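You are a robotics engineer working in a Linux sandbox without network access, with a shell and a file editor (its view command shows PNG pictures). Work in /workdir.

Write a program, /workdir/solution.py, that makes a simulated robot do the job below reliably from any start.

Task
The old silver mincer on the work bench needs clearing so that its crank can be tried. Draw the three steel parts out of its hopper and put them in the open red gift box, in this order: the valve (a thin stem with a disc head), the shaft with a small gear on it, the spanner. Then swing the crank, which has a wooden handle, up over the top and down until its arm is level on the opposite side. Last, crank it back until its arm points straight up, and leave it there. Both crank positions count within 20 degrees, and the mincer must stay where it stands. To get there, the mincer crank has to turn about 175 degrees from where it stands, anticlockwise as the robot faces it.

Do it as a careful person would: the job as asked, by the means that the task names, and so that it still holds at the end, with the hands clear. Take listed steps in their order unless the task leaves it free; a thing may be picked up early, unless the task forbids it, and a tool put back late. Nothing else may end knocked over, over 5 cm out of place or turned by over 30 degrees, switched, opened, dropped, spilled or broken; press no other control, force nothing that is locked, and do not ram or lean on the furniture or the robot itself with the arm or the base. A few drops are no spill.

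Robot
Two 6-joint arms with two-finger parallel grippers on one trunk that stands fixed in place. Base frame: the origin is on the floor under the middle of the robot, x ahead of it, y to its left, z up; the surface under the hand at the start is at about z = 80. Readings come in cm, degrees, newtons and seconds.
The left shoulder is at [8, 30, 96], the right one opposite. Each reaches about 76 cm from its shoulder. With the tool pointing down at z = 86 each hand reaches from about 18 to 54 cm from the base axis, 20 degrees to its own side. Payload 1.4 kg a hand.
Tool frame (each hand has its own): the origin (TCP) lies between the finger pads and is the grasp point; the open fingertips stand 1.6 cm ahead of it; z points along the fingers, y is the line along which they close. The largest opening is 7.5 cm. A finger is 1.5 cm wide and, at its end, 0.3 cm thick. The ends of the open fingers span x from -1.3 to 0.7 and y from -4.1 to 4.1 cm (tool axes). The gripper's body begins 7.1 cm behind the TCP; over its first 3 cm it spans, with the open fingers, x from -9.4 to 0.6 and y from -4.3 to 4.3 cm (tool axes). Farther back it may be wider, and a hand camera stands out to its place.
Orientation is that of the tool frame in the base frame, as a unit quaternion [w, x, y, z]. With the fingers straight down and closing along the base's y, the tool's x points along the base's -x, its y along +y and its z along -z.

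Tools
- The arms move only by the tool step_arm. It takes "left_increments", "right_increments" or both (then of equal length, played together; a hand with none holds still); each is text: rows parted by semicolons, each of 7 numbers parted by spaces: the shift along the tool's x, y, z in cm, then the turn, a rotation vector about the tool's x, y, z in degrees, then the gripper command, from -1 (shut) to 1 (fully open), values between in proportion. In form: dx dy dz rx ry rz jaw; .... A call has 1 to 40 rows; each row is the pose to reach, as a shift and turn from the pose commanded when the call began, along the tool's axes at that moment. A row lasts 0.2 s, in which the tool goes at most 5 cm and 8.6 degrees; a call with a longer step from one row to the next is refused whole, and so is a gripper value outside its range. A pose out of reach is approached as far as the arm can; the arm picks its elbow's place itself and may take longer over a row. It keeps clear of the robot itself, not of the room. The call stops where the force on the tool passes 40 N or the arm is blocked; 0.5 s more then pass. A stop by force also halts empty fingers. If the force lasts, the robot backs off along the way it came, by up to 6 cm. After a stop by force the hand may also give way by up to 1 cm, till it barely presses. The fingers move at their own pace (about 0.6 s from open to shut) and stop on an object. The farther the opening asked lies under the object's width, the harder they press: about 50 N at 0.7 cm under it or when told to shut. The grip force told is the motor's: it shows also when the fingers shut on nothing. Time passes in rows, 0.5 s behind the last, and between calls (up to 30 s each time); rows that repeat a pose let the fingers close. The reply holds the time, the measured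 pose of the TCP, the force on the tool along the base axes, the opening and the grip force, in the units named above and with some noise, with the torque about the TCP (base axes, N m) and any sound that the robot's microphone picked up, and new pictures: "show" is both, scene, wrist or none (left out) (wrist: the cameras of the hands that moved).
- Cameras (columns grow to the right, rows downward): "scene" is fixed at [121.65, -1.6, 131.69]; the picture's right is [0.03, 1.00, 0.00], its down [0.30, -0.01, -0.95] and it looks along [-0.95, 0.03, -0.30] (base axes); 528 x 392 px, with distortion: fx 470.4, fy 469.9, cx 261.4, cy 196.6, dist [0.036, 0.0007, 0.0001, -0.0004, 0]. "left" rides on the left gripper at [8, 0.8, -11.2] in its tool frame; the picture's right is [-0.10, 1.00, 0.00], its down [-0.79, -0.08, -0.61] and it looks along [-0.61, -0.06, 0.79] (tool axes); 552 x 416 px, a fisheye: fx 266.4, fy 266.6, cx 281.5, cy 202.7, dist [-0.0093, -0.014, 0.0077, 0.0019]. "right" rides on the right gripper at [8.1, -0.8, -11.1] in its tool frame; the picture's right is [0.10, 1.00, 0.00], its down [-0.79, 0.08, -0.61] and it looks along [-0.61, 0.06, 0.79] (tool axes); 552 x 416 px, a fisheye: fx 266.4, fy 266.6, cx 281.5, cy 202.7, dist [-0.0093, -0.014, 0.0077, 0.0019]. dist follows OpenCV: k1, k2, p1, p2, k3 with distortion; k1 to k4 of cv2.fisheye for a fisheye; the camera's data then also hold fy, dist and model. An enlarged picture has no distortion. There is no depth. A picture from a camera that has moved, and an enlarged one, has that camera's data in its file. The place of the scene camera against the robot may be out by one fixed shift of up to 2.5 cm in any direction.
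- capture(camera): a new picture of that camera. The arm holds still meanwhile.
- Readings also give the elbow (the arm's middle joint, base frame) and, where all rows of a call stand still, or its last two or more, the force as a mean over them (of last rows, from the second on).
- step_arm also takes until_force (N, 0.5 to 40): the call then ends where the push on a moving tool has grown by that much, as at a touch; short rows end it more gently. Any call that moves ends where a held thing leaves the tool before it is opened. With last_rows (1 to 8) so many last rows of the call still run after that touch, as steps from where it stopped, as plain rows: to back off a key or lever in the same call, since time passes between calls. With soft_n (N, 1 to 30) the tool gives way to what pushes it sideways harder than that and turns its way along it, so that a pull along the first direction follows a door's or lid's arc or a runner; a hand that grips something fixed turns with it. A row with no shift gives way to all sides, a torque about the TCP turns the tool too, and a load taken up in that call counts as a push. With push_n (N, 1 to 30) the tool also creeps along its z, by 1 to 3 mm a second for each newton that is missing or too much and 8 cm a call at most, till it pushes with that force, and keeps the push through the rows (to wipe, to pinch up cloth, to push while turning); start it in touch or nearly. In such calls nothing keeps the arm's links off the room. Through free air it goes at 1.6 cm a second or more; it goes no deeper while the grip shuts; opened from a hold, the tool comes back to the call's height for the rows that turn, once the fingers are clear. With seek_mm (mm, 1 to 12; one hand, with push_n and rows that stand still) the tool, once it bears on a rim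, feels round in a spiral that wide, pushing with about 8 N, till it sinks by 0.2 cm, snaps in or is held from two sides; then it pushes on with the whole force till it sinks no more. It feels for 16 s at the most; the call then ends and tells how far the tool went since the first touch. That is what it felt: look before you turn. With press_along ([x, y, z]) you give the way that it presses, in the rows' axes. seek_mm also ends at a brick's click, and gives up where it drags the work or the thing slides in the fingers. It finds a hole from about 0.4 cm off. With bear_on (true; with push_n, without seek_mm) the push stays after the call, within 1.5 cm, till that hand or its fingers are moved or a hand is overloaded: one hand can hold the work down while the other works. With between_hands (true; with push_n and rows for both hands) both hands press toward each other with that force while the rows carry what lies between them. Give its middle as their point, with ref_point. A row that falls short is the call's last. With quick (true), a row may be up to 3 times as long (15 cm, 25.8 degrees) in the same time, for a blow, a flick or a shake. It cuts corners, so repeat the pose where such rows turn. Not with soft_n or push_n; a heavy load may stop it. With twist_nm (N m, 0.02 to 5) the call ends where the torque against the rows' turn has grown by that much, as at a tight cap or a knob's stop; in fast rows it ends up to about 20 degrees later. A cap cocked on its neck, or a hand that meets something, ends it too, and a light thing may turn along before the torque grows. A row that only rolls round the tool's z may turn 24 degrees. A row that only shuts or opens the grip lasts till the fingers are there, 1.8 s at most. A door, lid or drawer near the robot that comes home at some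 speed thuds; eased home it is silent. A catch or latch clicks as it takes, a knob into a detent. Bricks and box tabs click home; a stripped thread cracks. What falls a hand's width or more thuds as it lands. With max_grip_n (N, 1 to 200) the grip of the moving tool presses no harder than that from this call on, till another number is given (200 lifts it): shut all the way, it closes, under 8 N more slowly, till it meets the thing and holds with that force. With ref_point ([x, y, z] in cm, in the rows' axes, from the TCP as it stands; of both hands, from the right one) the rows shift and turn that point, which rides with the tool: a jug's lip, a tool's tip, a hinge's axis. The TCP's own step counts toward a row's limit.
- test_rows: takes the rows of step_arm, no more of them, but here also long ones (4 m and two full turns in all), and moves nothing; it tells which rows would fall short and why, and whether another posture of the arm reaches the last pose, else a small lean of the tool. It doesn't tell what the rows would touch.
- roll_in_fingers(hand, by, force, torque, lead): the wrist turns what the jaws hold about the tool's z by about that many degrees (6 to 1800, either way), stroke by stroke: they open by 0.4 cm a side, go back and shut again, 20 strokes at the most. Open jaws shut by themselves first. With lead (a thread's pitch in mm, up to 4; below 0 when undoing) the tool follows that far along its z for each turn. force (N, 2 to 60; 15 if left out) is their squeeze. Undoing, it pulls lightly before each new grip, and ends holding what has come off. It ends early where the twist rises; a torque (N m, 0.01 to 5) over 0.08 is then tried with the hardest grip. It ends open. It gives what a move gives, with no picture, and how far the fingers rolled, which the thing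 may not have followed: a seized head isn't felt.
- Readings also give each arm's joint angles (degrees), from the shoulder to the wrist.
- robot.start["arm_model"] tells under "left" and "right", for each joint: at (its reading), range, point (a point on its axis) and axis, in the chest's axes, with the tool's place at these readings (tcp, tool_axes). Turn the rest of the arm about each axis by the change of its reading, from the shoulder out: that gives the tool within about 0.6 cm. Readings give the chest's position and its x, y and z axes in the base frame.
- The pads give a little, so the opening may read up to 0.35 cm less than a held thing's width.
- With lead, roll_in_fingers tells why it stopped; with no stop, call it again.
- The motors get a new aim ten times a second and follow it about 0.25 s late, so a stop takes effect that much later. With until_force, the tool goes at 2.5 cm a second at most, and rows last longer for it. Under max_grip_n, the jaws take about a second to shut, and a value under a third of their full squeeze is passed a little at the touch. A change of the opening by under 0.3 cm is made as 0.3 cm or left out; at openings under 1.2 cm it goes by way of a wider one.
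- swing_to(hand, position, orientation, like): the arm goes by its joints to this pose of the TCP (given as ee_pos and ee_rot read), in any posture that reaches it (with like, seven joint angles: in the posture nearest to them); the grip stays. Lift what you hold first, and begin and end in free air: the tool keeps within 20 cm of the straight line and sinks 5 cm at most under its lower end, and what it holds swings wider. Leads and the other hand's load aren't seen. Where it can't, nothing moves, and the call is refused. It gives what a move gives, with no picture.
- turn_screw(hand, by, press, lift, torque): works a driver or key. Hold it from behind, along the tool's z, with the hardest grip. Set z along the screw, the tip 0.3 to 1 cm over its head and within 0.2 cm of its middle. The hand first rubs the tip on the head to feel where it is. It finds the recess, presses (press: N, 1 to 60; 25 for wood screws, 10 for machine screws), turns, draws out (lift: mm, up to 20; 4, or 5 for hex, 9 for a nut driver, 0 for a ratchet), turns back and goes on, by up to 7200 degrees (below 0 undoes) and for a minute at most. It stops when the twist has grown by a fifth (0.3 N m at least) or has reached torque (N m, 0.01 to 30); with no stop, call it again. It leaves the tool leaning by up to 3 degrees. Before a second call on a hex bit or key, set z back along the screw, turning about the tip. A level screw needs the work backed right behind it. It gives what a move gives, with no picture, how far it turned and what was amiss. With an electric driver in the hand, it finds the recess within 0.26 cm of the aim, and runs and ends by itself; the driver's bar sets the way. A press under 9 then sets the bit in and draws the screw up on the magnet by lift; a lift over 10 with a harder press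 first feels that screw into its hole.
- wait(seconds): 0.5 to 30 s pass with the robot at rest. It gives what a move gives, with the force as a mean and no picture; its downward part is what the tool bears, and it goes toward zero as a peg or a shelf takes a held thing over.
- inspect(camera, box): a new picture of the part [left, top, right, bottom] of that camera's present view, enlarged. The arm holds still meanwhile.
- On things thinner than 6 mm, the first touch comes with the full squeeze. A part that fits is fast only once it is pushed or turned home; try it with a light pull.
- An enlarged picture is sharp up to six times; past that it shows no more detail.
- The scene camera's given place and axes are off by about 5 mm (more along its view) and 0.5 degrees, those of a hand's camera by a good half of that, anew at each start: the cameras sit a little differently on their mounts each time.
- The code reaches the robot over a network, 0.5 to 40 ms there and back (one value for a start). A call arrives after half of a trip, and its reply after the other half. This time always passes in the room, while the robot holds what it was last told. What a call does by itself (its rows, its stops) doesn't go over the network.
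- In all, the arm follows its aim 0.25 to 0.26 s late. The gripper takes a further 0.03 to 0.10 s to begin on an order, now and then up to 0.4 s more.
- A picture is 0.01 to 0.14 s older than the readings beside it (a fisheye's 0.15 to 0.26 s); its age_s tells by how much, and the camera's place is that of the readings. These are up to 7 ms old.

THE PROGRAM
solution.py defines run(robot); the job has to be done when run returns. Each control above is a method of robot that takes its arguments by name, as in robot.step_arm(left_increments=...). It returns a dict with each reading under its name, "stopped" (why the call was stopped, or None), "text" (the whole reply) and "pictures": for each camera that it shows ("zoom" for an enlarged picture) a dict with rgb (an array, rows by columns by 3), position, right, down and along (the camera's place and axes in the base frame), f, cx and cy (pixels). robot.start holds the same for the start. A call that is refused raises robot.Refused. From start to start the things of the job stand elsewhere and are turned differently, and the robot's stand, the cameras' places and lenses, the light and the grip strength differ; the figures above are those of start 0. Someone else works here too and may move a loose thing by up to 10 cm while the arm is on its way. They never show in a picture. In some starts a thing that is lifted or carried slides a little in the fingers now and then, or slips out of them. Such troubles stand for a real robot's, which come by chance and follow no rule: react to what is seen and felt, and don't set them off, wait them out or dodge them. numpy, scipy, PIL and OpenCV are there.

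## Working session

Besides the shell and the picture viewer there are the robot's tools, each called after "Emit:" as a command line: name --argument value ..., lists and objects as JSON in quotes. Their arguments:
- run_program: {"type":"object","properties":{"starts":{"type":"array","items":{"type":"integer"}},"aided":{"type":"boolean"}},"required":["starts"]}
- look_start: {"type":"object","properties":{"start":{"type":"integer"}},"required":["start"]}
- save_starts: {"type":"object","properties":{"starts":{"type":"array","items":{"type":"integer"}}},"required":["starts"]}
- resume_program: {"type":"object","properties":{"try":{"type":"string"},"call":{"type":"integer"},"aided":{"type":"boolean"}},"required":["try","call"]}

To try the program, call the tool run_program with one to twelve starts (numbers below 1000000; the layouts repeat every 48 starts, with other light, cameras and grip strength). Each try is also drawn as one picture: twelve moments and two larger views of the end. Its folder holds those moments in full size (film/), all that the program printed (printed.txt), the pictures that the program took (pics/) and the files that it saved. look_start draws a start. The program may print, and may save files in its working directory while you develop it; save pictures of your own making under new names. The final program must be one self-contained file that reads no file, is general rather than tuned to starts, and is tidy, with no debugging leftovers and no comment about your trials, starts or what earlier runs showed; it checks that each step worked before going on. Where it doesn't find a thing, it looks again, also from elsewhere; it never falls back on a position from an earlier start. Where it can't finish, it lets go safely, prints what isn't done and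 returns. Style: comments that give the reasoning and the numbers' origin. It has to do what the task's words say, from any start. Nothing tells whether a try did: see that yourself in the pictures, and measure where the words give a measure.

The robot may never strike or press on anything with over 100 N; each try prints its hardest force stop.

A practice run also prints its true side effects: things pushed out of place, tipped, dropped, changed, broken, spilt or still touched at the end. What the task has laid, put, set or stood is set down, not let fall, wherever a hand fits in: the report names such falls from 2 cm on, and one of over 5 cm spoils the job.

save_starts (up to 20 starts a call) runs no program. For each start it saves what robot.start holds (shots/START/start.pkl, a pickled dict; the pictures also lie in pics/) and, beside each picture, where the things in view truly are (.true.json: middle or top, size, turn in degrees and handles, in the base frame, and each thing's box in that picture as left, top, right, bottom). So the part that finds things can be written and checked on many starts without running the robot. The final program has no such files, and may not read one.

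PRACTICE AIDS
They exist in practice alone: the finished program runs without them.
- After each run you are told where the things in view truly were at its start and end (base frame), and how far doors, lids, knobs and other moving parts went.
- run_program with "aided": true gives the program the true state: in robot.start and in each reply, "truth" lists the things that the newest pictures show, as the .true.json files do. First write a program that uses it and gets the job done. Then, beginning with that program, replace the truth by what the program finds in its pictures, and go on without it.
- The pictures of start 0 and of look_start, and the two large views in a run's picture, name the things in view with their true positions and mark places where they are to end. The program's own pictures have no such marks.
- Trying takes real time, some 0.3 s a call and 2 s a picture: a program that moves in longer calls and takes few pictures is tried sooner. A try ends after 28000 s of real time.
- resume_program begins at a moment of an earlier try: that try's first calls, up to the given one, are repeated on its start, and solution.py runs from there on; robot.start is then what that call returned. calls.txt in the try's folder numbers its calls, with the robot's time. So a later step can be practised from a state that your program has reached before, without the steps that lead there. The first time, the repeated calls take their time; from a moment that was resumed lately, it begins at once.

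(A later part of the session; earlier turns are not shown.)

```bash
cd /workdir; cat src/a_geometry.py src/b_vision.py
```

```text
from functools import partial
from itertools import product

import cv2
import numpy as np
from numpy.linalg import inv, norm
from scipy.spatial import ConvexHull
from scipy.spatial.transform import Rotation

# ------------------------------------------------------------------ geometry
# Lengths are in cm and angles in degrees; a pose is a 4 x 4 matrix.

X, Y, Z = np.eye(3)


def unit(v):
    return v / (norm(v, axis=-1, keepdims=True) + 1e-12)


def rot(axis, degrees):
    return Rotation.from_rotvec(unit(axis) * np.radians(degrees)).as_matrix()


def turn_of(R):
    """The rotation vector of R, in degrees."""
    return np.degrees(Rotation.from_matrix(R).as_rotvec())


def pose(position=(0, 0, 0), R=np.eye(3)):
    T = np.eye(4)
    T[:3, :3], T[:3, 3] = R, position
    return T


def apply(T, points):
    return np.asarray(points, float) @ T[:3, :3].T + T[:3, 3]


def shifted(T, by):
    return pose(by) @ T


def backed(T, distance):
    """The tool pose T, drawn back along its fingers."""
    return T @ pose([0, 0, -distance])


def nudged(T, d, centre):
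    """T turned by the rotation vector d[3:] (radians) about centre and shifted by d[:3]."""
    R = Rotation.from_rotvec(d[3:]).as_matrix()
    return pose(centre + d[:3] - R @ centre, R) @ T


def nudge_between(A, B, centre):
    """The nudge about centre that takes A to B."""
    E = B @ inv(A)
    return np.r_[apply(E, centre) - centre, np.radians(turn_of(E[:3, :3]))]


def spread(shift, turn, centre, pivot=None, axes=np.eye(3)):
    """Covariance of a nudge about centre, from standard deviations along and about axes through pivot."""
    lever = np.zeros(3) if pivot is None else centre - pivot
    A = np.block([[axes, np.cross(axes.T, lever).T], [np.zeros((3, 3)), axes]])
    return A @ np.diag(np.r_[shift * np.ones(3), np.radians(turn) * np.ones(3)] ** 2) @ A.T


def line(A, B, step, turn=6.0):
    """Poses on the straight way from A to B, without A."""
    by = turn_of(A[:3, :3].T @ B[:3, :3])
    shift = B[:3, 3] - A[:3, 3]
    n = int(max(1, np.ceil(norm(shift) / step), np.ceil(norm(by) / turn)))
    return [pose(A[:3, 3] + shift * k / n, A[:3, :3] @ rot(by, norm(by) * k / n)) for k in range(1, n + 1)]


def pointing(heading, tilt, roll=0):
    """Tool axes with the fingers tilted up from straight down (90 is level) toward a heading."""
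    return rot(Z, heading) @ rot(Y, -tilt) @ np.diag([-1.0, 1.0, -1.0]) @ rot(Z, roll)


def bearing(start, end):
    """The heading from one point to another."""
    return np.degrees(np.arctan2(end[1] - start[1], end[0] - start[0]))


def lathe(profile, sides=12):
    """Corners of a body of revolution about z, from (z, radius) pairs."""
    angles = np.arange(sides) * 2 * np.pi / sides
    grow = 2 / (1 + np.cos(np.pi / sides))  # so that the polygon is as wide as the circle on average
    return np.array([[grow * r * np.cos(a), grow * r * np.sin(a), z] for z, r in profile for a in angles])


def plate(outline, thickness):
    """Corners of a plate in the yz plane, from (z, y) pairs."""
    return np.array([[x, y, z] for z, y in outline for x in (-thickness / 2, thickness / 2)])


def block(low, high):
    return np.array([[x, y, z] for x in (low[0], high[0]) for y in (low[1], high[1]) for z in (low[2], high[2])])


def placed(T, pieces):
    return [apply(T, piece) for piece in pieces]


class Shape:
    """A union of convex pieces, each given by its corners. Below the height cut, its outline isn't the thing's."""

    def __init__(self, pieces, cut=-np.inf):
        self.pieces, self.cut = pieces, cut
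        self.corners = np.vstack(pieces)
        self.faces, edges = [], []
        for corners in pieces:
            hull = ConvexHull(corners)
            planes = hull.equations
            self.faces.append(planes[np.unique(planes.round(4), axis=0, return_index=True)[1]])
            for i, (triangle, neighbours) in enumerate(zip(hull.simplices, hull.neighbors)):
                for k, j in enumerate(neighbours):
                    if j > i and planes[i, :3] @ planes[j, :3] < 0.99999:
                        a, b = np.delete(triangle, k)
                        edges.append([corners[a], corners[b], planes[i, :3], planes[j, :3]])
        self.edges = np.array(edges)  # two ends and the normals of the two faces

    def first_hit(self, eye, rays):
        """How far each ray from eye goes until it meets the shape."""
        nearest = np.full(len(rays), np.inf)
        for planes in self.faces:
            slope = rays @ planes[:, :3].T
            t = -(planes[:, :3] @ eye + planes[:, 3]) / np.where(np.abs(slope) < 1e-9, 1e-9, slope)
            enter, leave = np.where(slope < 0, t, 0).max(1), np.where(slope >= 0, t, np.inf).min(1)
            nearest = np.where(enter < leave, np.minimum(nearest, enter), nearest)
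        return nearest

    def distance(self, points):
        """A lower bound of each point's distance from the shape, negative inside."""
        return np.min([(points @ planes[:, :3].T + planes[:, 3]).max(-1) for planes in self.faces], axis=0)

    def wire(self, step):
        """Points along all edges, about step apart."""
        points = np.vstack([np.linspace(a, b, 2 + int(norm(b - a) / step)) for a, b, _, _ in self.edges])
        return points[np.unique((2 * points / step).round(), axis=0, return_index=True)[1]]

    def outline(self, eye, step):
        """Points on the pieces' outlines as seen from eye, step radians apart, and their directions."""
        a, b, n1, n2 = self.edges.transpose(1, 0, 2)
        rim = ((eye - a) * n1).sum(1) * ((eye - a) * n2).sum(1) < 0
        a, b, outward = a[rim], b[rim], (n1 + n2)[rim]
        lengths = norm(unit(b - eye) - unit(a - eye), axis=1)
        ends = np.cumsum(lengths)
        at = np.arange(step / 2, ends[-1], step)
        i = np.searchsorted(ends, at)
        points = b[i] + (a - b)[i] * ((ends[i] - at) / lengths[i])[:, None]
        along = unit((b - a)[i])
        aside = unit(np.cross(along, points - eye))
        aside *= np.sign((aside * outward[i]).sum(1))[:, None]
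        # An outline shows only where the eye sees past it, which also drops the seams between pieces.
        free = self.first_hit(eye, unit(points + 0.05 * aside - eye)) > norm(points - eye, axis=1) + 0.4
        return points[free], along[free]


# -------------------------------------------------------------------- vision
# Bare steel takes the colour of whatever it mirrors, so things are found by their outlines: a shape's
# outline is laid over the picture's edges and moved until the two agree.

BINS = 12  # edge directions, 15 degrees apart


class View:
    """A picture with its camera; correction moves the camera from where it is read to where it is."""

    def __init__(self, picture, correction=np.eye(4)):
        axes = np.array([picture["right"], picture["down"], picture["along"]], float).T
        self.pose = correction @ pose(picture["position"], Rotation.from_matrix(axes).as_matrix())
        self.rgb = picture["rgb"]
        self.shades = blurred(np.log(self.rgb.astype(np.float32) + 25), 0.9)  # steps in these don't depend on the light
        self.focal = np.array([picture["f"], picture.get("fy", picture["f"])])
        self.centre = np.array([picture["cx"], picture["cy"]])
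        self.fisheye = picture.get("model") == "fisheye"
        terms = picture.get("dist", [0, 0])[:4 if self.fisheye else 2]
        self.distortion = np.r_[terms[::-1], 1]  # a polynomial in the squared radius
        self.maps = {}

    @property
    def eye(self):
        return self.pose[:3, 3]

    def project(self, points):
        local = (points - self.eye) @ self.pose[:3, :3]
        off, depth = norm(local[..., :2], axis=-1, keepdims=True) + 1e-9, local[..., 2:]
        r = np.arctan2(off, depth) if self.fisheye else off / np.maximum(depth, 0.01)
        r = r * np.polyval(self.distortion, np.minimum(r * r, 2))
        return self.centre + self.focal * local[..., :2] / off * r

    def rays(self, pixels):
        flat = (np.asarray(pixels, float) - self.centre) / self.focal
        r = off = norm(flat, axis=-1, keepdims=True) + 1e-9
        for _ in range(6):
            r = off / np.polyval(self.distortion, r * r)
        angle = r if self.fisheye else np.arctan(r)
        return np.concatenate([flat / off * np.sin(angle), np.cos(angle)], -1) @ self.pose[:3, :3].T

    def on_level(self, pixels, height):
        """Where the pixels' rays meet a level plane; rays that don't go down end far away."""
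        rays = self.rays(pixels)
        return self.eye + rays * (height - self.eye[2]) / np.minimum(rays[..., 2:], -1e-3)

    def shows(self, pixels):
        return ((pixels > 2) & (pixels < np.array(self.rgb.shape[1::-1]) - 3)).all(-1)

    def read(self, image, pixels, *layer):
        """The image's values at the pixels, zero outside."""
        column, row = np.moveaxis(np.rint(pixels).astype(int), -1, 0)
        height, width = self.rgb.shape[:2]
        return image[(*layer, row.clip(0, height - 1), column.clip(0, width - 1))] * self.shows(pixels)

    def thin_edges(self):
        """Edge strength from 0 to 1 for each direction, whatever the light and the grain."""
        grey = self.shades.mean(2, keepdims=True)
        image = grey + 2 * (self.shades - grey)  # colour steps count double, as shadows make none
        gx, gy = cv2.Sobel(image, -1, 1, 0) / 8, cv2.Sobel(image, -1, 0, 1) / 8
        xx, yy, xy = (blurred(term.mean(2), 0.6) for term in (gx * gx, gy * gy, gx * gy))
        slope, angle = np.sqrt(np.hypot(xx - yy, 2 * xy)), np.arctan2(2 * xy, xx - yy) / 2
        rows, columns = np.indices(slope.shape, dtype=np.float32)
        before, after = (cv2.remap(slope, columns + k * np.cos(angle), rows + k * np.sin(angle), cv2.INTER_LINEAR)
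                         for k in (-1, 1))
        grain = max(0.008, 2 * np.median(slope))
        strength = slope ** 2 / (slope ** 2 + grain ** 2 + 0.5 * blurred(slope ** 2, 4))
        strength *= (slope >= before) & (slope > after)
        return np.float32([strength * np.maximum(np.cos(2 * (angle - k * np.pi / BINS)), 0) ** 4
                           for k in range(BINS)])

    def edges(self, blur=0.7):
        """The edges, widened by blur pixels. Wide ones lose their local mean, so that clutter earns nothing."""
        if not self.maps:
            self.maps[0] = self.thin_edges()
        if blur not in self.maps:
            layers = [np.minimum(blurred(layer, blur) * blur * np.sqrt(2 * np.pi), 1) for layer in self.maps[0]]
            if blur > 1:
                layers = [layer - 0.7 * blurred(layer, 4 * blur) for layer in layers]
            self.maps[blur] = np.float32(layers)
        return self.maps[blur]

    def clear_of(self, points, screens):
        """Which points no screen, a (shape, pose) pair, hides."""
        clear = np.ones(len(points), bool)
        for shape, T in screens:
            eye, local = apply(inv(T), self.eye), apply(inv(T), points)
            clear &= shape.first_hit(eye, unit(local - eye)) > norm(local - eye, axis=1)
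        return clear

    def open_pixels(self, screens):
        """A mask of the pixels that show none of the screens, nor their outlines."""
        rows, columns = np.indices(self.rgb.shape[:2])[:, 2::4, 2::4]
        clear = self.clear_of(self.eye + 1000 * self.rays(np.stack([columns, rows], -1).reshape(-1, 2)), screens)
        mask = cv2.erode(np.uint8(clear.reshape(rows.shape)), np.ones((3, 3)))
        return cv2.resize(mask, self.rgb.shape[1::-1], interpolation=cv2.INTER_NEAREST)


def blurred(image, sigma):
    return cv2.GaussianBlur(image, (0, 0), sigma)


class Match:
    """A shape's outline in a view, at the pose guess nudged by d about centre."""

    def __init__(self, view, shape, guess, centre, screens, d):
        self.view, self.shape, self.guess, self.centre, self.screens, self.d = view, shape, guess, centre, screens, d
        self.points = self.along = self.covariance = self.quality = self.score = self.count = None

    @property
    def pose(self):
        return nudged(self.guess, self.d, self.centre)

    def sample(self, spacing):
        T = self.pose
        points, along = self.shape.outline(apply(inv(T), self.view.eye), spacing / self.view.focal[0])
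        clear = self.view.clear_of(apply(T, points), self.screens) & (points[:, 2] > self.shape.cut)
        self.points, self.along = points[clear], along[clear]

    def trace(self):
        """The outline's points in the room and in the picture, their normals and those normals' bins."""
        T = self.pose
        points = apply(T, self.points)
        pixels = self.view.project(points)
        normals = unit(self.view.project(apply(T, self.points + 0.01 * self.along)) - pixels)[:, ::-1] * [1, -1]
        bins = np.rint(np.arctan2(normals[:, 1], normals[:, 0]) / np.pi * BINS).astype(int) % BINS
        return points, pixels, normals, bins

    def across(self, steps):
        """The edge strength on short lines across the outline."""
        _, pixels, normals, bins = self.trace()
        return self.view.read(self.view.edges(), pixels[:, None] + steps[:, None] * normals[:, None], bins[:, None])

    def refine(self, prior, reaches):
        """Gauss-Newton steps that draw each point to the edges within some pixels' reach of it."""
        self.sample(4)
        for reach in reaches:
            points, pixels, normals, _ = self.trace()
            slide = np.stack([((self.view.project(points + 0.01 * axis) - pixels) * normals).sum(1) / 0.01
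                              for axis in np.eye(3)], 1)
            J = np.hstack([slide, np.cross(points - self.centre - self.d[:3], slide)])
            step = 0.5 if reach < 2 else 1
            steps = np.arange(-np.ceil(3 * reach), np.ceil(3 * reach) + 0.1, step)
            pull = self.across(steps) ** 2 * np.exp(-steps ** 2 / (2 * reach ** 2)) * step
            total = pull.sum(1)
            weighted = J.T * total / (total + 0.15) / (4 + reach ** 2)  # a clear edge is good to 2 px
            self.covariance = inv(weighted @ J + prior)
            # The window shortens every offset by about a quarter, which the 1.3 makes up for.
            self.d = self.d + self.covariance @ (1.3 * weighted @ (pull @ steps / (total + 1e-9)) - prior @ self.d)
        found = self.across(np.array([-1.0, 0, 1])).max(1).sum()
        self.count = self.view.shows(self.trace()[1]).sum()
        self.quality = found / max(self.count, 1)
        self.score = found - 0.15 * self.count - self.d @ prior @ self.d / 2  # clutter alone gives 0.15 a point

    def distinctness(self):
        """How well a steel part stands out: its edges' strength times the square of its contrast, for the worse of
        its wide and its slim stretch. Wood grain has edges but no contrast, and a rim has no wide stretch."""
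        points, pixels, normals, _ = self.trace()
        aside = 0.13 * self.view.focal[0] / norm(points - self.view.eye, axis=1, keepdims=True) * normals  # 1.3 mm
        shades, colours = np.moveaxis(self.view.shades, 2, 0), np.arange(3)[:, None]
        step = np.abs(self.view.read(shades, pixels + aside, colours) - self.view.read(shades, pixels - aside, colours))
        contrast = np.minimum(step.max(0) / 0.4, 1) * self.view.shows(pixels + aside) * self.view.shows(pixels - aside)
        edges, wide = self.across(np.array([-1.0, 0, 1])).max(1), norm(self.points[:, :2], axis=1) > 0.7
        return min(edges[on].mean() * contrast[on].mean() ** 2 if on.sum() > 12 else 0 for on in (wide, ~wide))


def fit(view, shape, guess, centre, doubt, screens=(), draws=4000, finalists=8):
    """The best Match near guess; doubt is the covariance of the nudge about centre."""
    prior, blur = inv(doubt), 4 if view.focal[0] < 500 else 7
    rough = Match(view, shape, guess, centre, screens, np.zeros(6))
    rough.sample(7)
    points, _, _, bins = rough.trace()
    rng = np.random.default_rng(0)  # some draws go far afield, in case the guess is worse than it is thought to be
    nudges = rng.multivariate_normal(np.zeros(6), doubt, draws) * rng.uniform(0.8, 2, (draws, 1))
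    scores = np.concatenate([
        view.read(view.edges(blur), view.project(points + d[..., :3] + np.cross(d[..., 3:], points - centre)),
                  bins).sum(1) for d in np.array_split(nudges[:, None], 1 + draws // 500)])
    scores -= ((nudges @ prior) * nudges).sum(1) / 2
    spots, chosen = view.project(centre + nudges[:, :3]), []
    for i in np.argsort(-scores)[:400]:  # no more than four finalists to a spot, so that rivals get their turn
        if len(chosen) < finalists and sum(norm(spots[i] - spots[j]) < 2 * blur for j in chosen) < 4:
            chosen.append(i)
    matches = [Match(view, shape, guess, centre, screens, nudges[i]) for i in chosen]
    for match in matches:
        match.refine(prior, [blur] * 3 + [0.7 * blur] * 3)
        match.refine(prior, [2.5, 2.5, 2, 2, 1.5, 1.5, 1.2, 1.2])
    return max(matches, key=lambda match: match.score)


def likeliest(view, shape, poses, screens, count=10):
    """Of very many poses of a slender shape, each seen about along its x, those that agree best with the edges.
    Their ends lie 1.5 cm apart at least."""
    points, along = shape.outline(-100 * X, 0.005)
    edges = view.edges(3) * view.open_pixels(screens)
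    scores = []
    for T in np.array_split(poses, 1 + len(poses) // 1000):
        turned = T[:, :3, :3].transpose(0, 2, 1)
        at = points @ turned + T[:, None, :3, 3]
        pixels = view.project(at)
        way = view.project(at + 0.01 * along @ turned) - pixels
        bins = np.rint(np.arctan2(way[..., 1], way[..., 0]) / np.pi * BINS + BINS / 2).astype(int) % BINS
        scores.extend(view.read(edges, pixels, bins).sum(1))
    ends, chosen = np.array([[0, 0, 5, 1], [0, 0, -5, 1]]).T, []
    for T in poses[np.argsort(scores)[::-1][:1000]]:
        if len(chosen) < count and all(norm((T - other) @ ends, axis=0).max() > 1.5 for other in chosen):
            chosen.append(T)
    return chosen
```

```bash
cd /workdir; cat src/c_things.py src/d_arms.py
```

```text
# -------------------------------------------------------------------- things
# All sizes were measured in enlarged pictures of the things, to about 0.5 mm.

BENCH = 80.0  # height of the bench's top


class Part:
    """A steel part. Its z runs from its middle to the head that stands out of the hopper, its x away
    from the robot through the spanner's flat side."""

    def __init__(self, name, pieces, middle, lean, socket, head, waist, tail_width, rest):
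        self.name, self.shape = name, Shape(pieces)
        # The sockets stand in a row that is turned 25 degrees to the mincer, and lean along that row.
        self.seat = pose(middle, rot(Z, -25) @ rot(X, -lean))
        self.bare = [np.maximum(piece, [-np.inf, -np.inf, socket]) for piece in pieces]  # above the socket's mouth
        self.head_at, self.head_width = head  # where the left hand holds it, and how wide it is there
        self.waist_at, self.waist_width = waist  # the same for the right hand
        self.tail_width = tail_width
        # Lying on something level: its middle's height, its slope, and its waist's width as seen from above.
        self.rests_at, self.slope, self.lying_width = rest


def spanner_pieces():
    jaw = [(3.33, 0.6), (3.33, 1.17), (4.2, 1.12), (4.9, 0.82), (4.9, 0.6)]
    handle, neck = [(-4.9, 0.44), (1.54, 0.44)], [(1.54, 0.44), (2.69, 1.12), (3.33, 1.17)]
    mirrored = [[(z, -y) for z, y in outline] for outline in (handle, neck, jaw)]
    return [plate(outline, 0.4) for outline in (handle + mirrored[0], neck + mirrored[1], jaw, mirrored[2])]


# The spanner stands close before the valve's stem, so the valve is taken by the rim of its disc: the pads
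# begin 0.6 cm below the grasp point, which leaves 0.55 cm both to the rim and to the spanner's jaw.
VALVE = Part("valve", [lathe([(-5.4, 0.27), (3.7, 0.27)]), lathe([(3.7, 0.27), (4.4, 0.45)]),
                       lathe([(4.4, 0.45), (4.87, 0.79)]), lathe([(4.87, 0.79), (5.1, 1.7), (5.4, 1.7)], 20)],
             middle=(8.1, 0.2, 7.1), lean=27, socket=-2.9,
             head=(5.05, 3.4), waist=(0.0, 0.54), tail_width=0.54, rest=(1.0, 7.8, 0.54))
SHAFT = Part("shaft", [lathe([(-5.65, 0.42), (-1.65, 0.42)]), lathe([(-1.65, 0.6), (1.3, 0.6)]),
                       lathe([(-0.71, 1.18), (1.03, 1.18)], 16), lathe([(1.3, 0.36), (4.56, 0.36)]),
                       lathe([(4.56, 0.44), (5.65, 0.44)])],
             middle=(4.6, -3.3, 7.3), lean=-14.6, socket=-2.9,
             head=(3.4, 0.8), waist=(-0.3, 2.36), tail_width=0.84, rest=(1.15, 0, 2.36))
SPANNER = Part("spanner", spanner_pieces(),
               middle=(6.85, 0.15, 6.8), lean=9, socket=-2.3,
               head=(3.3, 2.34), waist=(-0.7, 0.4), tail_width=0.4, rest=(0.2, 0, 0.88))
PARTS = [VALVE, SHAFT, SPANNER]

# The mincer's frame lies at the crank's pivot, with x along the crank's axis, away from the robot.
PIVOT_HEIGHT = 10.7
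HOPPER_TOP = np.array([6.0, -1.0, 6.0])  # the middle of the hopper's mouth and of the parts in it
ALONG_X = pose(R=rot(Y, 90))

# The hopper's oval, slightly tilted mouth, and its throat at the barrel: each a frame and two half axes.
MOUTH = pose([5.84, -0.42, 4.71], rot(Y, -4.1) @ rot(X, -1.6) @ rot(Z, -28.6)), (3.7, 4.81)
THROAT = pose([5.74, -0.54, 1.0], rot(Z, -28.6)), (2.94, 3.9)


def in_oval(oval, angles, inset, shares=1):
    """Points at these angles, at shares of the way out to an oval that is drawn in by inset."""
    frame, (a, b) = oval
    return apply(frame, (shares * np.array([(a - inset) * np.cos(angles), (b - inset) * np.sin(angles), 0 * angles])).T)


def hopper_pieces():
    """The hopper's wall in 24 staves."""
    angles = np.linspace(0, 2 * np.pi, 25)
    rings = np.stack([in_oval(oval, angles, wall) for oval in (MOUTH, THROAT) for wall in (0, 0.3)], 1)
    return [rings[i:i + 2].reshape(-1, 3) for i in range(24)]


BODY = hopper_pieces() + placed(ALONG_X, [lathe(profile, 16) for profile in (
    [(-0.72, 1.39), (0.47, 1.39)], [(0.5, 1.06), (1.45, 1.06)],  # hub and neck
    [(1.45, 1.68), (2.2, 2.32), (3.5, 2.89), (10.5, 2.9)], [(10.55, 3.41), (13.15, 3.41)])])  # barrel and ring
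# The four-legged foot and the strands at the outlet are only kept clear of, so rough hulls will do.
FOOT = [lathe([(-PIVOT_HEIGHT, 5.5), (-2.5, 2)]) + 6.3 * X, block((13, -3.5, -PIVOT_HEIGHT), (20.5, 3.5, 3))]

# The crank's angle counts from level on the robot's right, up over the top (90) to level on its left (180).
CRANK_RADIUS = 17.28
CRANK_AT_REST = 5.7
HANDLE_TIP = -9.17
HANDLE_WIDTH = 2.34
CRANK_MIDDLE = np.array([-3.0, -12, 0])
CRANK = placed(pose([0, -CRANK_RADIUS, 0]) @ ALONG_X, [
    lathe([(HANDLE_TIP, 0.7), (-8, 1.09), (-6.5, 1.17), (-5, 1.17), (-3, 1.01), (-1.42, 0.81)], 16),
    lathe([(-1.42, 1.14), (-0.64, 1.14)], 16)]) + [
    np.vstack([block((-0.29, 0, -1.03), (0.11, 0, 1.03)),
               block((-1.17, -CRANK_RADIUS, -0.49), (-0.77, -CRANK_RADIUS, 0.49))])]


def crank_turn(angle):
    return pose(R=rot(X, -angle))


# The gift box's frame lies on the bench under its middle.
BOX_HALF, BOX_WALL, BOX_HEIGHT, BOX_FLOOR = 6.55, 0.25, 9.7, 0.7
BOX = Shape([block((BOX_HALF - BOX_WALL, -BOX_HALF, 0), (BOX_HALF, BOX_HALF, BOX_HEIGHT)) @ rot(Z, turn).T
             for turn in (0, 90, 180, 270)])

# A finger is a wedge with one flat side at x = 0.58; its sections are (z, x of the slanting side, thickness).
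FINGER = [(1.4, -0.53, 0.27), (0.5, -1.34, 0.37), (-1.5, -2.95, 0.76), (-4.2, -5.2, 1.9),
          (-4.8, -9.4, 2.7), (-6.3, -9.4, 2.7)]
PALM = [block((-9.4, -4.3, -9), (0.6, 4.3, -6.3)), lathe([(-17, 3), (-9, 3)], 8) - 4.41 * X]
CAMERA = [block((-1.5, -1.3, -12.8), (8, 1.3, -11.8)), block((7.2, -2, -14.1), (10.6, 2, -10.7))]


def finger_pieces(opening, sections=FINGER, margin=0.0):
    rings = [block((x - margin, opening / 2 - margin, z + margin), (0.58 + margin, opening / 2 + t + margin, z))
             for z, x, t in sections]
    return [np.vstack(pair) * [1, side, 1] for side in (1, -1) for pair in zip(rings, rings[1:])]


def fingertips(opening, held=(), length=5.0):
    """The last cm of the fingers, whose outline is plain, with the pieces that they hold."""
    return Shape([*finger_pieces(opening), *held], cut=FINGER[0][0] - length)


# ---------------------------------------------------------------------- arms
# Links and limits are those of robot.start["arm_model"], the limits drawn in by 2 degrees.

UPPER_ARM, FOREARM, WRIST = 26.39, 25.23, 7.4
WRIST_TO_TCP = np.array([4.41, 0, 16.62])
ZEROS = np.array([0, 90, 13.76, 76.29, 0, 0])  # the joints' readings with the arm stretched out level
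LOWEST, HIGHEST = np.array([-148, -88, 2, -88, -88, -118]), np.array([148, 118, 175, 88, 88, 118])
STIFFNESS = np.array([80, 80, 80, 10, 10, 10])  # N m a radian: the force readings against the joints' lag


class Trouble(Exception):
    """A step has gone wrong, or can't be done as things stand."""


def solve_joints(base, T):
    """Joint angles for one or many tool poses, and by how many cm the arm could stretch farther."""
    R = T[..., :3, :3]
    wrist = T[..., :3, 3] - R @ WRIST_TO_TCP - base
    heading = np.arctan2(wrist[..., 1], wrist[..., 0])
    ahead = np.stack([np.cos(heading), np.sin(heading), 0 * heading], -1)
    x_side, y_side, z_side = ((R[..., k] * np.cross(Z, ahead)).sum(-1) for k in range(3))
    tilt = np.arctan2((R[..., 2] * ahead).sum(-1), -R[..., 2, 2])
    out = np.hypot(wrist[..., 0], wrist[..., 1]) - 2 - WRIST * np.sin(tilt)
    up = wrist[..., 2] + WRIST * np.cos(tilt)
    span = np.hypot(out, up)
    bend = np.arccos(((span ** 2 - UPPER_ARM ** 2 - FOREARM ** 2) / (2 * UPPER_ARM * FOREARM)).clip(-1, 1))
    rise = np.arctan2(up, out) + np.arctan2(FOREARM * np.sin(bend), UPPER_ARM + FOREARM * np.cos(bend))
    angles = [heading, -rise, bend, rise - bend - tilt, np.arcsin(z_side.clip(-1, 1)), np.arctan2(x_side, y_side)]
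    return np.degrees(np.stack(angles, -1)) + ZEROS, UPPER_ARM + FOREARM - span


def joint_places(base, joints):
    """Where the elbow and the wrist's two joints are."""
    heading, drop, bend, nod = (joints - ZEROS)[:4]
    slopes = np.radians(np.cumsum([drop, bend, nod + 90]))
    links = np.stack([np.cos(slopes), 0 * slopes, -np.sin(slopes)], 1) * [[UPPER_ARM], [FOREARM], [WRIST]]
    return base + (2 * X + np.cumsum(links, 0)) @ rot(Z, heading).T


def tool_pose(base, joints):
    heading, drop, bend, nod, side, roll = joints - ZEROS
    R = rot(Z, heading) @ rot(Y, drop + bend + nod) @ rot(X, side) @ pointing(0, 0, roll)
    return pose(joint_places(base, joints)[2] + R @ WRIST_TO_TCP, R)


class Belief:
    """A Kalman filter over everything that the pictures tell about, in named groups of numbers.

    The hands lie up to 2 cm and 6 degrees from their readings. One constant offset for each joint explains
    that to about 0.2 cm and 0.7 degrees; the rest, the play, holds only near one posture. Every sight of a
    known shape tells something about both."""

    PLAY = 0.5  # degrees in each joint

    def __init__(self):
        sizes = {"left": 6, "right": 6, "left play": 6, "right play": 6,  # joint offsets
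                 "mincer": 4, "box": 4,  # x, y, z, heading
                 "crank": 1, "part": 6}  # its angle; shift and turn of the part in hand or about to be taken
        ends = np.cumsum(list(sizes.values()))
        self.slots = {name: slice(end - size, end) for (name, size), end in zip(sizes.items(), ends)}
        self.state, self.covariance = np.zeros(ends[-1]), np.zeros((ends[-1], ends[-1]))
        for side in ("left", "right"):
            self.reset(side, 0, [0.7, 2.2, 2.5, 3, 1.8, 3])
            self.reset(side + " play", 0, self.PLAY)

    def __getitem__(self, name):
        return self.state[self.slots[name]]

    def scale(self, name, factor):
        slot = self.slots[name]
        self.state[slot] *= factor
        self.covariance[slot] *= factor
        self.covariance[:, slot] *= factor

    def loosen(self, name, deviations):
        slot = self.slots[name]
        self.covariance[slot, slot] += np.diag(np.square(deviations) * np.ones(len(self[name])))

    def reset(self, name, values, deviations):
        self.scale(name, 0)
        self.state[self.slots[name]] = values
        self.loosen(name, deviations)

    def travel(self, side, degrees):
        """What was learnt about an arm's play fades over some 40 degrees of its joints' travel."""
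        kept = np.exp(-degrees / 40)
        self.scale(side + " play", kept)
        self.loosen(side + " play", self.PLAY * np.sqrt(1 - kept ** 2))

    def standing(self, name):
        return pose(self[name][:3], rot(Z, self[name][3]))

    def stand(self, name, T, height, shift, turn):
        self.reset(name, [*T[:2, 3], height, turn_of(T[:3, :3])[2]], [shift, shift, 0.2, turn])

    def effect(self, place, centre):
        """How each number of the state nudges the pose that the function place gives."""
        before, columns = place(), []
        for i in range(len(self.state)):
            self.state[i] += 0.01
            columns.append(nudge_between(before, place(), centre) / 0.01)
            self.state[i] -= 0.01
        return np.array(columns).T

    def learn(self, J, doubt, match):
        gain = self.covariance @ J.T @ inv(doubt)
        self.state += gain @ match.d
        self.covariance -= gain @ (doubt - match.covariance) @ gain.T


class Arm:
    """One arm, steered in true poses: its readings corrected by the belief."""

    def __init__(self, robot, side, belief):
        self.robot, self.side, self.belief = robot, side, belief
        self.base = np.array([6, 30 if side == "left" else -30, 96])
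        # The place of rest lies before the crank's sweep, and outside the other arm's room.
        self.rest = pose([36, 30 if side == "left" else -42, 108], pointing(-10, 45))
        self.reply = self.reading = self.joints = self.width = None
        self.note(robot.start)
        self.opening, self.laden = 7.5, False
        self.aim = self.joints  # the joint angles last commanded
        self.way = np.zeros(6)  # the direction in which each joint last turned
        self.sag = np.zeros(6)  # how far each joint gives under the load
        self.lens = View(robot.start["pictures"][side], inv(self.reading))  # the camera in the tool's frame
        self.mount = np.eye(4)
        self.calibrate_camera(robot.start["pictures"][side])

    def note(self, reply):
        w, x, y, z = reply[self.side + "_ee_rot"]
        self.reading = pose(reply[self.side + "_ee_pos"], Rotation.from_quat([x, y, z, w]).as_matrix())
        self.reply, self.joints = reply, solve_joints(self.base, self.reading)[0]
        self.width = reply[self.side + "_width"]

    @property
    def offsets(self):
        return self.belief[self.side] + self.belief[self.side + " play"]

    @property
    def pose(self):
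        return tool_pose(self.base, self.joints + self.offsets)

    def slack(self, T):
        """How well poses are in reach, in cm of stretch or 8 degrees to a joint's limit; below 0 they aren't."""
        joints, spare = solve_joints(self.base, np.asarray(T))
        joints = joints - self.offsets
        return np.minimum(spare, np.minimum(joints - LOWEST, HIGHEST - joints).min(-1) / 8)

    @staticmethod
    def friction(joints):
        """By how many degrees each joint stops short of its aim; the shoulder's grows with its load."""
        drop, bend = np.radians(joints - ZEROS)[1:3]
        out = UPPER_ARM * np.cos(drop) + FOREARM * np.cos(drop + bend)
        return np.array([0.17, max(0.3, 0.019 * out), 0.55, 0.5, 0.33, 0.25])

    def send(self, aims, **options):
        """Commands joint angles row by row. Tells whether all rows were in reach."""
        before, poses, aims = self.joints, [tool_pose(self.base, self.aim)], np.array(aims)
        aims[:, 2] = np.maximum(aims[:, 2], ZEROS[2] + 3)  # the elbow never goes through its straight place
        for aim in aims:
            poses += line(poses[-1], tool_pose(self.base, aim), 4.8, 8.3)  # a row may go 5 cm and 8.6 degrees
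        for first in range(0, len(poses) - 1, 40):
            rows = [inv(poses[first]) @ T for T in poses[first + 1:first + 41]]
            text = ";".join(" ".join("%.4f" % value for value in (*T[:3, 3], *turn_of(T[:3, :3]),
                                                                  self.opening / 3.75 - 1)) for T in rows)
            self.note(self.robot.step_arm(**{self.side + "_increments": text}, **options))
            stopped, short = self.reply["stopped"], "out of reach" in self.reply["text"]
            if stopped or short:
                break
        self.belief.travel(self.side, norm(self.joints - before))
        self.aim = aims[-1]
        if stopped or short:  # the next rows count from where the arm is; a row that fell short keeps its lead
            self.aim, self.way = self.joints + (0 if stopped else (self.aim - self.joints).clip(-3, 3)), np.zeros(6)
        if stopped:
            self.note(self.robot.wait(seconds=1))  # fingers that have lost their part need time to shut
        if self.laden and self.width < 0.1:
            self.laden = False
            raise Trouble("the part has slipped out of the %s hand" % self.side)
        if stopped:
            raise Trouble(stopped)
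        return not short

    def follow(self, path):
        """Goes through true poses, each joint led by its friction and sag so that it ends where it should."""
        at = start = self.joints
        lead, aims = self.aim - at, []
        for goal in solve_joints(self.base, np.array(path))[0] - self.offsets:
            turning, far = np.abs(goal - at) > 0.1, np.abs(goal - start) > 2
            way = np.where(turning, np.sign(goal - at), self.way)
            # A joint that goes on a little the same way keeps the lead that it has just proved to need.
            # One that turns back a little gets less than its friction, as falling short is easier to mend.
            fresh = self.sag + way * self.friction(goal) * np.where(far, 1, 0.7)
            lead = np.where(far | (way != self.way), fresh, lead)
            at, self.way = np.where(turning, goal, at), way
            aims.append(at + lead)
        if not self.send(aims):
            return
        given = self.aim - self.joints - self.way * self.friction(self.joints)
        if norm(self.joints - start) > 10:  # no load here gives 2 degrees: more than that is a miscounted aim
            self.aim = self.aim - given + given.clip(-2, 2)
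        self.sag += np.where(self.way * (self.joints - start) > 0.3, 0.5 * (given.clip(-2, 2) - self.sag), 0)

    def pull(self, path, force):
        """Goes through true poses, each joint led so that a hand that is held back pulls with a force along them.
        A plain move pulls askew then, as the arm is twice as stiff sideways as upward, and the wrist nods."""
        goals = solve_joints(self.base, np.array(path))[0] - self.offsets
        along = unit(path[-1][:3, 3] - path[0][:3, 3])
        levers = np.array([tool_pose(self.base, self.joints + self.offsets + turn)[:3, 3] for turn in np.eye(6)])
        torques = force * np.degrees(levers - self.pose[:3, 3]) @ along / 100
        self.way = np.sign(goals[-1] - goals[0])
        self.send(goals + self.sag + self.way * self.friction(self.joints) + np.degrees(torques / STIFFNESS))

    def way_between(self, start, goal, step):
        """The straight way; where that leaves the reach, the joints' own way, which doesn't."""
        path = line(start, goal, step)
        if self.slack(path).min() > 0:
            return path
        ends = solve_joints(self.base, np.array([start, goal]))[0]
        return [tool_pose(self.base, joints) for joints in np.linspace(*ends, len(path) + 1)[1:]]

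    def move(self, goal, step=3.0, within=np.inf):
        """Goes straight to goal, step cm a row, and corrects itself until it is within so many cm."""
        if self.slack(goal) < -0.7:
            raise Trouble("a pose is out of the %s arm's reach" % self.side)
        self.follow(self.way_between(self.pose, goal, step))
        for _ in range(5):
            if norm(self.pose[:3, 3] - goal[:3, 3]) > within:
                self.follow([goal])

    def grip(self, opening, **options):
        self.opening, self.laden = min(opening, 7.5), False
        self.send([self.aim], **options)

    def shut_on(self, width, force=200):
        """Shuts the fingers. Tells whether they stand at a thing's width; the pads give by up to 0.35 cm."""
        self.grip(0, max_grip_n=force)
        return max(width - 0.6, 0.1) < self.width < width + 0.25

    def way_back(self, T):
        """The way from a pose among the things to the place of rest: first back along the fingers."""
        clear = next((backed(T, by) for by in (12, 8, 4) if self.slack(backed(T, by)) > 0.3), T)
        return line(T, clear, 1.5) + self.way_between(clear, self.rest, 3)

    def withdraw(self):
        """Lets go of anything but a carried part, and takes the hand to its place of rest."""
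        if not self.laden:
            self.grip(self.width + 2)  # no wider while things may stand close by
        if norm(self.pose[:3, 3] - self.rest[:3, 3]) > 3:
            self.follow(self.way_back(self.pose))
        if not self.laden:
            self.grip(7.5)

    def calibrate_camera(self, picture):
        """The camera sits some 3 mm and 0.3 degrees from its given place; the fingertips show where."""
        view = View(picture, inv(self.reading))
        match = fit(view, fingertips(self.width, length=3.4), np.eye(4), view.eye, spread(0.28, 0.3, view.eye))
        if match.quality > 0.3:
            self.mount = inv(match.pose)

    def look(self, points=None, margin=1.5):
        """A new picture, enlarged to the given points with a margin in cm."""
        if points is None:
            picture = self.robot.capture(camera=self.side)["pictures"][self.side]
        else:
            local = apply(inv(self.pose @ self.mount), points)
            pixels = self.lens.project(local)
            rim = margin * self.lens.focal[0] / norm(local.mean(0) - self.lens.eye)
            size = np.array(self.lens.rgb.shape[1::-1])
            low = (pixels.min(0) - rim).clip(0, size - 60)
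            high = (pixels.max(0) + rim).clip(low + 60, size)
            picture = self.robot.inspect(camera=self.side, box=[int(v) for v in (*low, *high)])["pictures"]["zoom"]
        return View(picture, self.pose @ self.mount @ inv(self.reading))

    def screen(self):
        """The hand, as it hides things from a camera."""
        return Shape(finger_pieces(self.width, margin=0.12) + PALM), self.pose

    def sight(self, view, shape, place, centre, screens=(), good=0.3, faults=(0.08, 0.5), **options):
        """Looks in this hand's view for a shape near the pose that the function place gives, and learns from
        it. Tells whether it was found. centre is a point in the shape's frame, about the middle of what shows."""
        view.pose = self.pose @ self.mount @ self.lens.pose
        centre = apply(place(), centre)
        J = self.belief.effect(place, centre) - self.belief.effect(lambda: self.pose, centre)
        doubt = J @ self.belief.covariance @ J.T + spread(*faults, centre)
        match = fit(view, shape, place(), centre, doubt, [self.screen(), *screens], **options)
        if match.quality < good or match.count < 40:
            return False
        self.belief.learn(J, doubt, match)
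        return True
```

```bash
cd /workdir; cat src/e_plan.py
```

```text
# ------------------------------------------------------------------ planning

LEFT_AXES = np.array([[0, 0, 1], [0, 1, 0], [-1, 0, 0]], float)  # fingers along a part's x, camera toward its tail
LEAD = 26  # tilted by so much, the hand's lopsided body stands squarely over its fingers and fits into the box


def left_hold(part, dip=0):
    """The left tool's pose in the part's frame. Fingers that dip by some degrees take the part lower down,
    and yet pass as high over the spanner's jaw, which stands 1.6 cm before the valve."""
    return pose([0, 0, part.head_at - 1.6 * np.radians(dip)], LEFT_AXES @ rot(Y, dip))


def right_hold(at, lead):
    """The right tool's pose in a part's frame: a quarter turn round it from the left's, clear of that hand,
    and with the part's head lead degrees ahead."""
    return pose([0, 0, at], rot(Z, 90) @ LEFT_AXES @ rot(Y, -lead))


def corner_gap(a, b):
    """Signed distance from the quarter plane where a and b are both below zero."""
    return np.hypot(np.maximum(a, 0), np.maximum(b, 0)) + np.minimum(np.maximum(a, b), 0)


def rod_gap(points, a, b, radius):
    """Distance of points from a round rod that goes from a to b."""
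    along = ((points - a) @ (b - a) / ((b - a) @ (b - a))).clip(0, 1)
    return norm(points - a - along[..., None] * (b - a), axis=-1) - radius


def mincer_rods(mincer, angle):
    """The mincer, roughly, as rods: handle, arm, barrel, and hopper with its parts and feet."""
    end = apply(crank_turn(angle), [0, -CRANK_RADIUS, 0])
    rods = [(end + (HANDLE_TIP + 0.8) * X, end - X, 1.2), (end - X, 0 * X, 1.1), (2 * X, 11 * X, 3.5),
            ([6, 0, -8], [7, 0, 9], 5.5)]
    return [(apply(mincer, a), apply(mincer, b), radius) for a, b, radius in rods]


def tool_poses(settings):
    """Poses from rows of x, y, z, heading, tilt, and a lean about the level line of that heading."""
    T = np.tile(np.eye(4), (len(settings), 1, 1))
    T[:, :3, :3] = Rotation.from_euler("ZXY", settings[:, [3, 5, 4]] * [1, 1, -1], degrees=True).as_matrix()
    T[:, :3, :3] = T[:, :3, :3] @ pointing(0, 0)
    T[:, :3, 3] = settings[:, :3]
    return T


def climb(merit, start, scatter, rounds, draws=120):
    """Random search: each round draws settings like the best fifth of the last. Gives the best and its merit."""
    rng = np.random.default_rng(0)
    best, covariance = start, np.diag(np.square(scatter))
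    for _ in range(rounds):
        tries = np.vstack([best, rng.multivariate_normal(best, covariance, draws)])
        merits = merit(tries)
        steps = tries[np.argsort(-merits)[:draws // 5]] - best
        best, covariance = best + steps[0], 0.4 * covariance + 0.6 * steps.T @ steps / len(steps)
    return best, merits.max()


class Laying:
    """The search for a way to lay a part, held at a given pose in the tool, on the box's floor.

    A part is only 1.3 cm shorter than the box is wide, the crank may stand over the box, and a far box can
    only be reached with the hand tilted toward its near wall. So the poses with the most room are searched,
    as settings for tool_poses in the box's frame."""

    def __init__(self, arm, part, held, opening, box, laid, rods):
        self.arm, self.part, self.held, self.box = arm, part, held, box
        inner = np.vstack([apply(held, part.shape.wire(1.0)), Shape(finger_pieces(opening) + PALM).wire(1.0)])
        outer = Shape(CAMERA).wire(1.0)  # the camera stays outside the box, the rest inside its walls
        self.points = np.float32(np.vstack([inner, outer]))
        self.outward = np.float32(np.r_[-np.ones(len(inner)), np.ones(len(outer))])
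        rods = [(np.float32(apply(inv(box), a)), np.float32(apply(inv(box), b)), radius) for a, b, radius in rods]
        self.rods = [rod for rod in rods if rod_gap(10 * Z, *rod) < 25]
        self.laid = [apply(T, [-5 * Z, 5 * Z]) for T in laid]
        self.bearing = bearing(apply(inv(box), arm.base), 0 * Z)

    def survey(self, settings):
        """The room to all sides and to the end of the arm's reach, and the height of the lowest point.
        That reach counts in full, as a nearly straight arm follows its aim poorly."""
        T = tool_poses(settings)
        moved = self.points @ np.float32(T[:, :3, :3].transpose(0, 2, 1)) + np.float32(T[:, None, :3, 3])
        beyond = np.abs(moved[..., :2]).max(-1) - BOX_HALF + BOX_WALL / 2
        gaps = [corner_gap(self.outward * beyond - BOX_WALL / 2, moved[..., 2] - BOX_HEIGHT).min(1)]
        gaps += [rod_gap(moved, *rod).min(1) - 0.2 for rod in self.rods]  # the crank's place is less sure
        return np.min(gaps + [self.arm.slack(self.box @ T)], axis=0), moved[..., 2].min(1)

    def lowered(self, settings):
        """The settings with z counted from where the hand or the part comes within 0.2 cm of the floor."""
        lowest = (tool_poses(settings)[:, 2, :3] @ self.points.T).min(1)
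        return np.c_[settings[:, :2], BOX_FLOOR + 0.2 - lowest + np.abs(settings[:, 2]), settings[:, 3:]]

    def merit(self, settings):
        """Room beyond 1 cm is worth little. Next come a fall of under 2 cm, and fingertips that don't come down
        on the parts laid before."""
        settings = self.lowered(settings)
        room = self.survey(settings)[0]
        fall = (tool_poses(settings) @ self.held)[:, 2, 3] - BOX_FLOOR - self.part.rests_at
        twist = np.abs(settings[:, 3] - self.bearing) + np.abs(settings[:, 5])
        merit = np.minimum(room, 1 + 0.1 * (room - 1)) - 0.002 * twist
        merit -= 0.05 * fall + 0.1 * np.maximum(fall - 1.5, 0) + 3 * np.maximum(fall - 4, 0)
        return merit + sum(0.1 * np.minimum(rod_gap(settings[:, :3], a, b, 0) - 2.5, 0) for a, b in self.laid)

    def way_up(self, end):
        """The way out of the box and past the crank, 1.5 cm a step, and the least room on it.
        A dozen ways are followed at once, since the roomiest at first may end under the handle."""
        rng = np.random.default_rng(0)
        scatter = np.array([0.45, 0.45, 0, 3, 3, 3])
        ways, least, costs = end[None, None], self.survey(end[None])[0], np.zeros(1)
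        while self.survey(ways[0, -1:])[1][0] < BOX_HEIGHT + 5.5:  # the handle ends 4 cm over the rim
            parents = np.arange(240) % len(ways)
            changes = rng.standard_normal((240, 6)).clip(-2, 2) * np.linspace(0, 1.5, 240)[:, None] * (scatter > 0)
            steps = changes * scatter + [0, 0, 1.5, 0, 0, 0]
            halfway, room = (self.survey(ways[parents, -1] + share * steps)[0] for share in (0.5, 1))
            least = np.min([least[parents], halfway, room], axis=0)
            costs = costs[parents] + 0.015 * (changes ** 2).sum(1) - 0.2 * np.minimum(room, 2)
            kept = np.argsort(costs - 3 * np.minimum(least, 1))[:12]
            ways = np.concatenate([ways[parents], (ways[parents, -1] + steps)[:, None]], 1)[kept]
            least, costs = least[kept], costs[kept]
        return ways[0], least[0]

    def best(self):
        """Settings from the box's floor up to over it, and their merit; None where there is no way."""
        ends = []
        for heading in self.bearing + np.arange(-75, 76, 25):
            start = np.r_[-(pointing(heading, LEAD) @ self.held[:3, 3])[:2], 0, heading, LEAD, 0]
            ends.append(climb(self.merit, start, [1.5, 1.5, 0.5, 10, 8, 12], 14))
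        found, worth = None, -np.inf
        for settings, merit in sorted(ends, key=lambda end: -end[1]):
            end = self.lowered(settings[None])
            room = self.survey(end)[0][0]
            if room > 0.3 and merit > worth + 0.05:
                way, least = self.way_up(end[0])
                merit -= min(room, 1) - min(least, 1)
                if least > 0.3 and merit > worth:
                    found, worth = way, merit
        return found, worth


def room_for(arm, poses, points, obstacles):
    """The least room that some points of the tool, and the forearm, have at these poses; below zero where
    they don't fit or the arm doesn't reach."""
    poses = np.array(poses)
    places = np.array([joint_places(arm.base, joints) for joints in solve_joints(arm.base, poses)[0]])
    links = np.vstack([np.linspace(places[:, k], places[:, k + 1], 8).reshape(-1, 3) for k in (0, 1)])
    moved = points @ poses[:, :3, :3].transpose(0, 2, 1) + poses[:, None, :3, 3]
    behind_fingers = moved[:, points[:, 2] < -5]  # only the fingers and the part may touch the bench
    return min(obstacles.distance(moved).min(), obstacles.distance(links).min() - 3.5,  # the links' half thickness
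               behind_fingers[..., 2].min() - BENCH, 2 * arm.slack(poses).min())


def roomiest(arm, poses, merits, points, obstacles):
    """Of many tool poses, the one whose merit and room on the way back add up to most; None where none has room."""
    best, worth = None, -np.inf
    reached = np.flatnonzero((arm.slack(poses) > 0.2) & np.isfinite(merits))
    for i in reached[np.argsort(-merits[reached])][:150]:
        if merits[i] + 1 > worth:  # room counts up to 1 cm
            room = room_for(arm, [poses[i], *arm.way_back(poses[i])[1::2]], points, obstacles)
            if room > 0.2 and merits[i] + min(room, 1) > worth:
                best, worth = poses[i], merits[i] + min(room, 1)
    return best


def hand_points(width, more):
    """Points on the hand, with the fingers both at a thing's width and so many cm wider."""
    fingers = Shape(finger_pieces(width) + finger_pieces(width + more))
    return np.vstack([fingers.wire(0.8), Shape(PALM + CAMERA).wire(1.5)])


def hopper_grasp(arm, part, T, obstacles):
    """A tool pose that takes a part by its head where it leans in the hopper at T, or None."""
    turns = np.array(list(product(range(0, 360, 15), range(-75, 76, 15))))
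    poses = np.array([T @ pose(R=rot(Z, spin)) @ left_hold(part) @ pose(R=rot(Y, lead)) for spin, lead in turns])
    askew = np.abs((turns[:, 0] + 45) % 90 - 45) * (part is SPANNER)  # the fingers would twist it by so much
    return roomiest(arm, poses, -0.01 * (np.abs(turns[:, 1]) + askew), hand_points(part.head_width, 2.5), obstacles)


def way_out(arm, part, T, obstacles):
    """The direction, between its axis and straight up, in which a part that leans in the hopper is best lifted."""
    def room(way):
        steps = np.arange(2, 12)[:, None] * way
        moved = apply(T, part.shape.wire(1.0)) + steps[:, None]
        return min(obstacles.distance(moved).min(), arm.slack(shifted(arm.pose, 5 * way)), 0.5) + 0.2 * way[2]

    return max((unit(T[:3, 2] + up * Z) for up in (0, 0.4, 1, 2, 6)), key=room)


def bench_grasp(arm, part, T, obstacles):
    """A tool pose that takes a part by its waist where it lies on the bench at T, or None.

    The fingertips come down to the bench. The hand is best tilted along the part as it has to be in the box;
    it may lean sideways only as far as the higher finger still reaches below the part's middle."""
    axis = T[:3, 2] * [1, 1, 0]
    middle = apply(T, part.waist_at * Z)
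    heading = bearing(0 * axis, axis)
    settings = np.array([[*middle, heading + turn, tilt, lean] for turn, tilt, lean
                         in product((0, 180), range(2, 45, 6), range(-32, 33, 4))])
    poses = tool_poses(settings)
    opened, shut = (np.array([finger_pieces(width, FINGER[:2])[k] @ poses[:, 2, :3].T for k in (0, 1)]).min(1)
                    for width in (part.lying_width + 2, part.lying_width))  # each finger's lowest point
    rise = BENCH - middle[2] - opened.min(0)
    poses[:, :3, 3] += poses[:, :3, 2] * (rise / poses[:, 2, 2])[:, None]
    below = -(shut.max(0) + rise)
    merits = 2 * np.minimum(below, 0.4) - 0.015 * np.abs(settings[:, 4] - LEAD) - 0.01 * np.abs(settings[:, 5])
    return roomiest(arm, poses, np.where(below > 0, merits, -np.inf), hand_points(part.lying_width, 2), obstacles)


def bench_place(arm, part, held, mincer, taker, obstacles):
    """A tool pose that lays a held part on the free bench before the mincer, in the taker's reach; or None."""
    spots = apply(mincer, list(product((-14, -10), range(-12, 21, 4), [0])))
    settings = np.array([[x, y, BENCH, bearing(taker.base, (x, y)) + turn, tilt, 0] for (x, y, _), turn, tilt
                         in product(spots, (0, -30, -60), range(2, 45, 8))])
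    poses, carried = tool_poses(settings), apply(held, part.shape.wire(1.0))
    points = np.vstack([carried, hand_points(arm.width, 1.2)])
    poses[:, 2, 3] += 0.1 - (poses[:, 2, :3] @ points.T).min(1)
    poses[:, :2, 3] -= (poses[:, :3, :3] @ held[:3, 3])[:, :2]
    fall = (poses @ held)[:, 2, 3] - BENCH - part.rests_at
    settings[:, 2], settings[:, 4] = BENCH + 1.5, LEAD
    merits = 0.5 * np.minimum(taker.slack(tool_poses(settings)), 2) - 0.5 * fall
    return roomiest(arm, poses, merits, points, obstacles)
```

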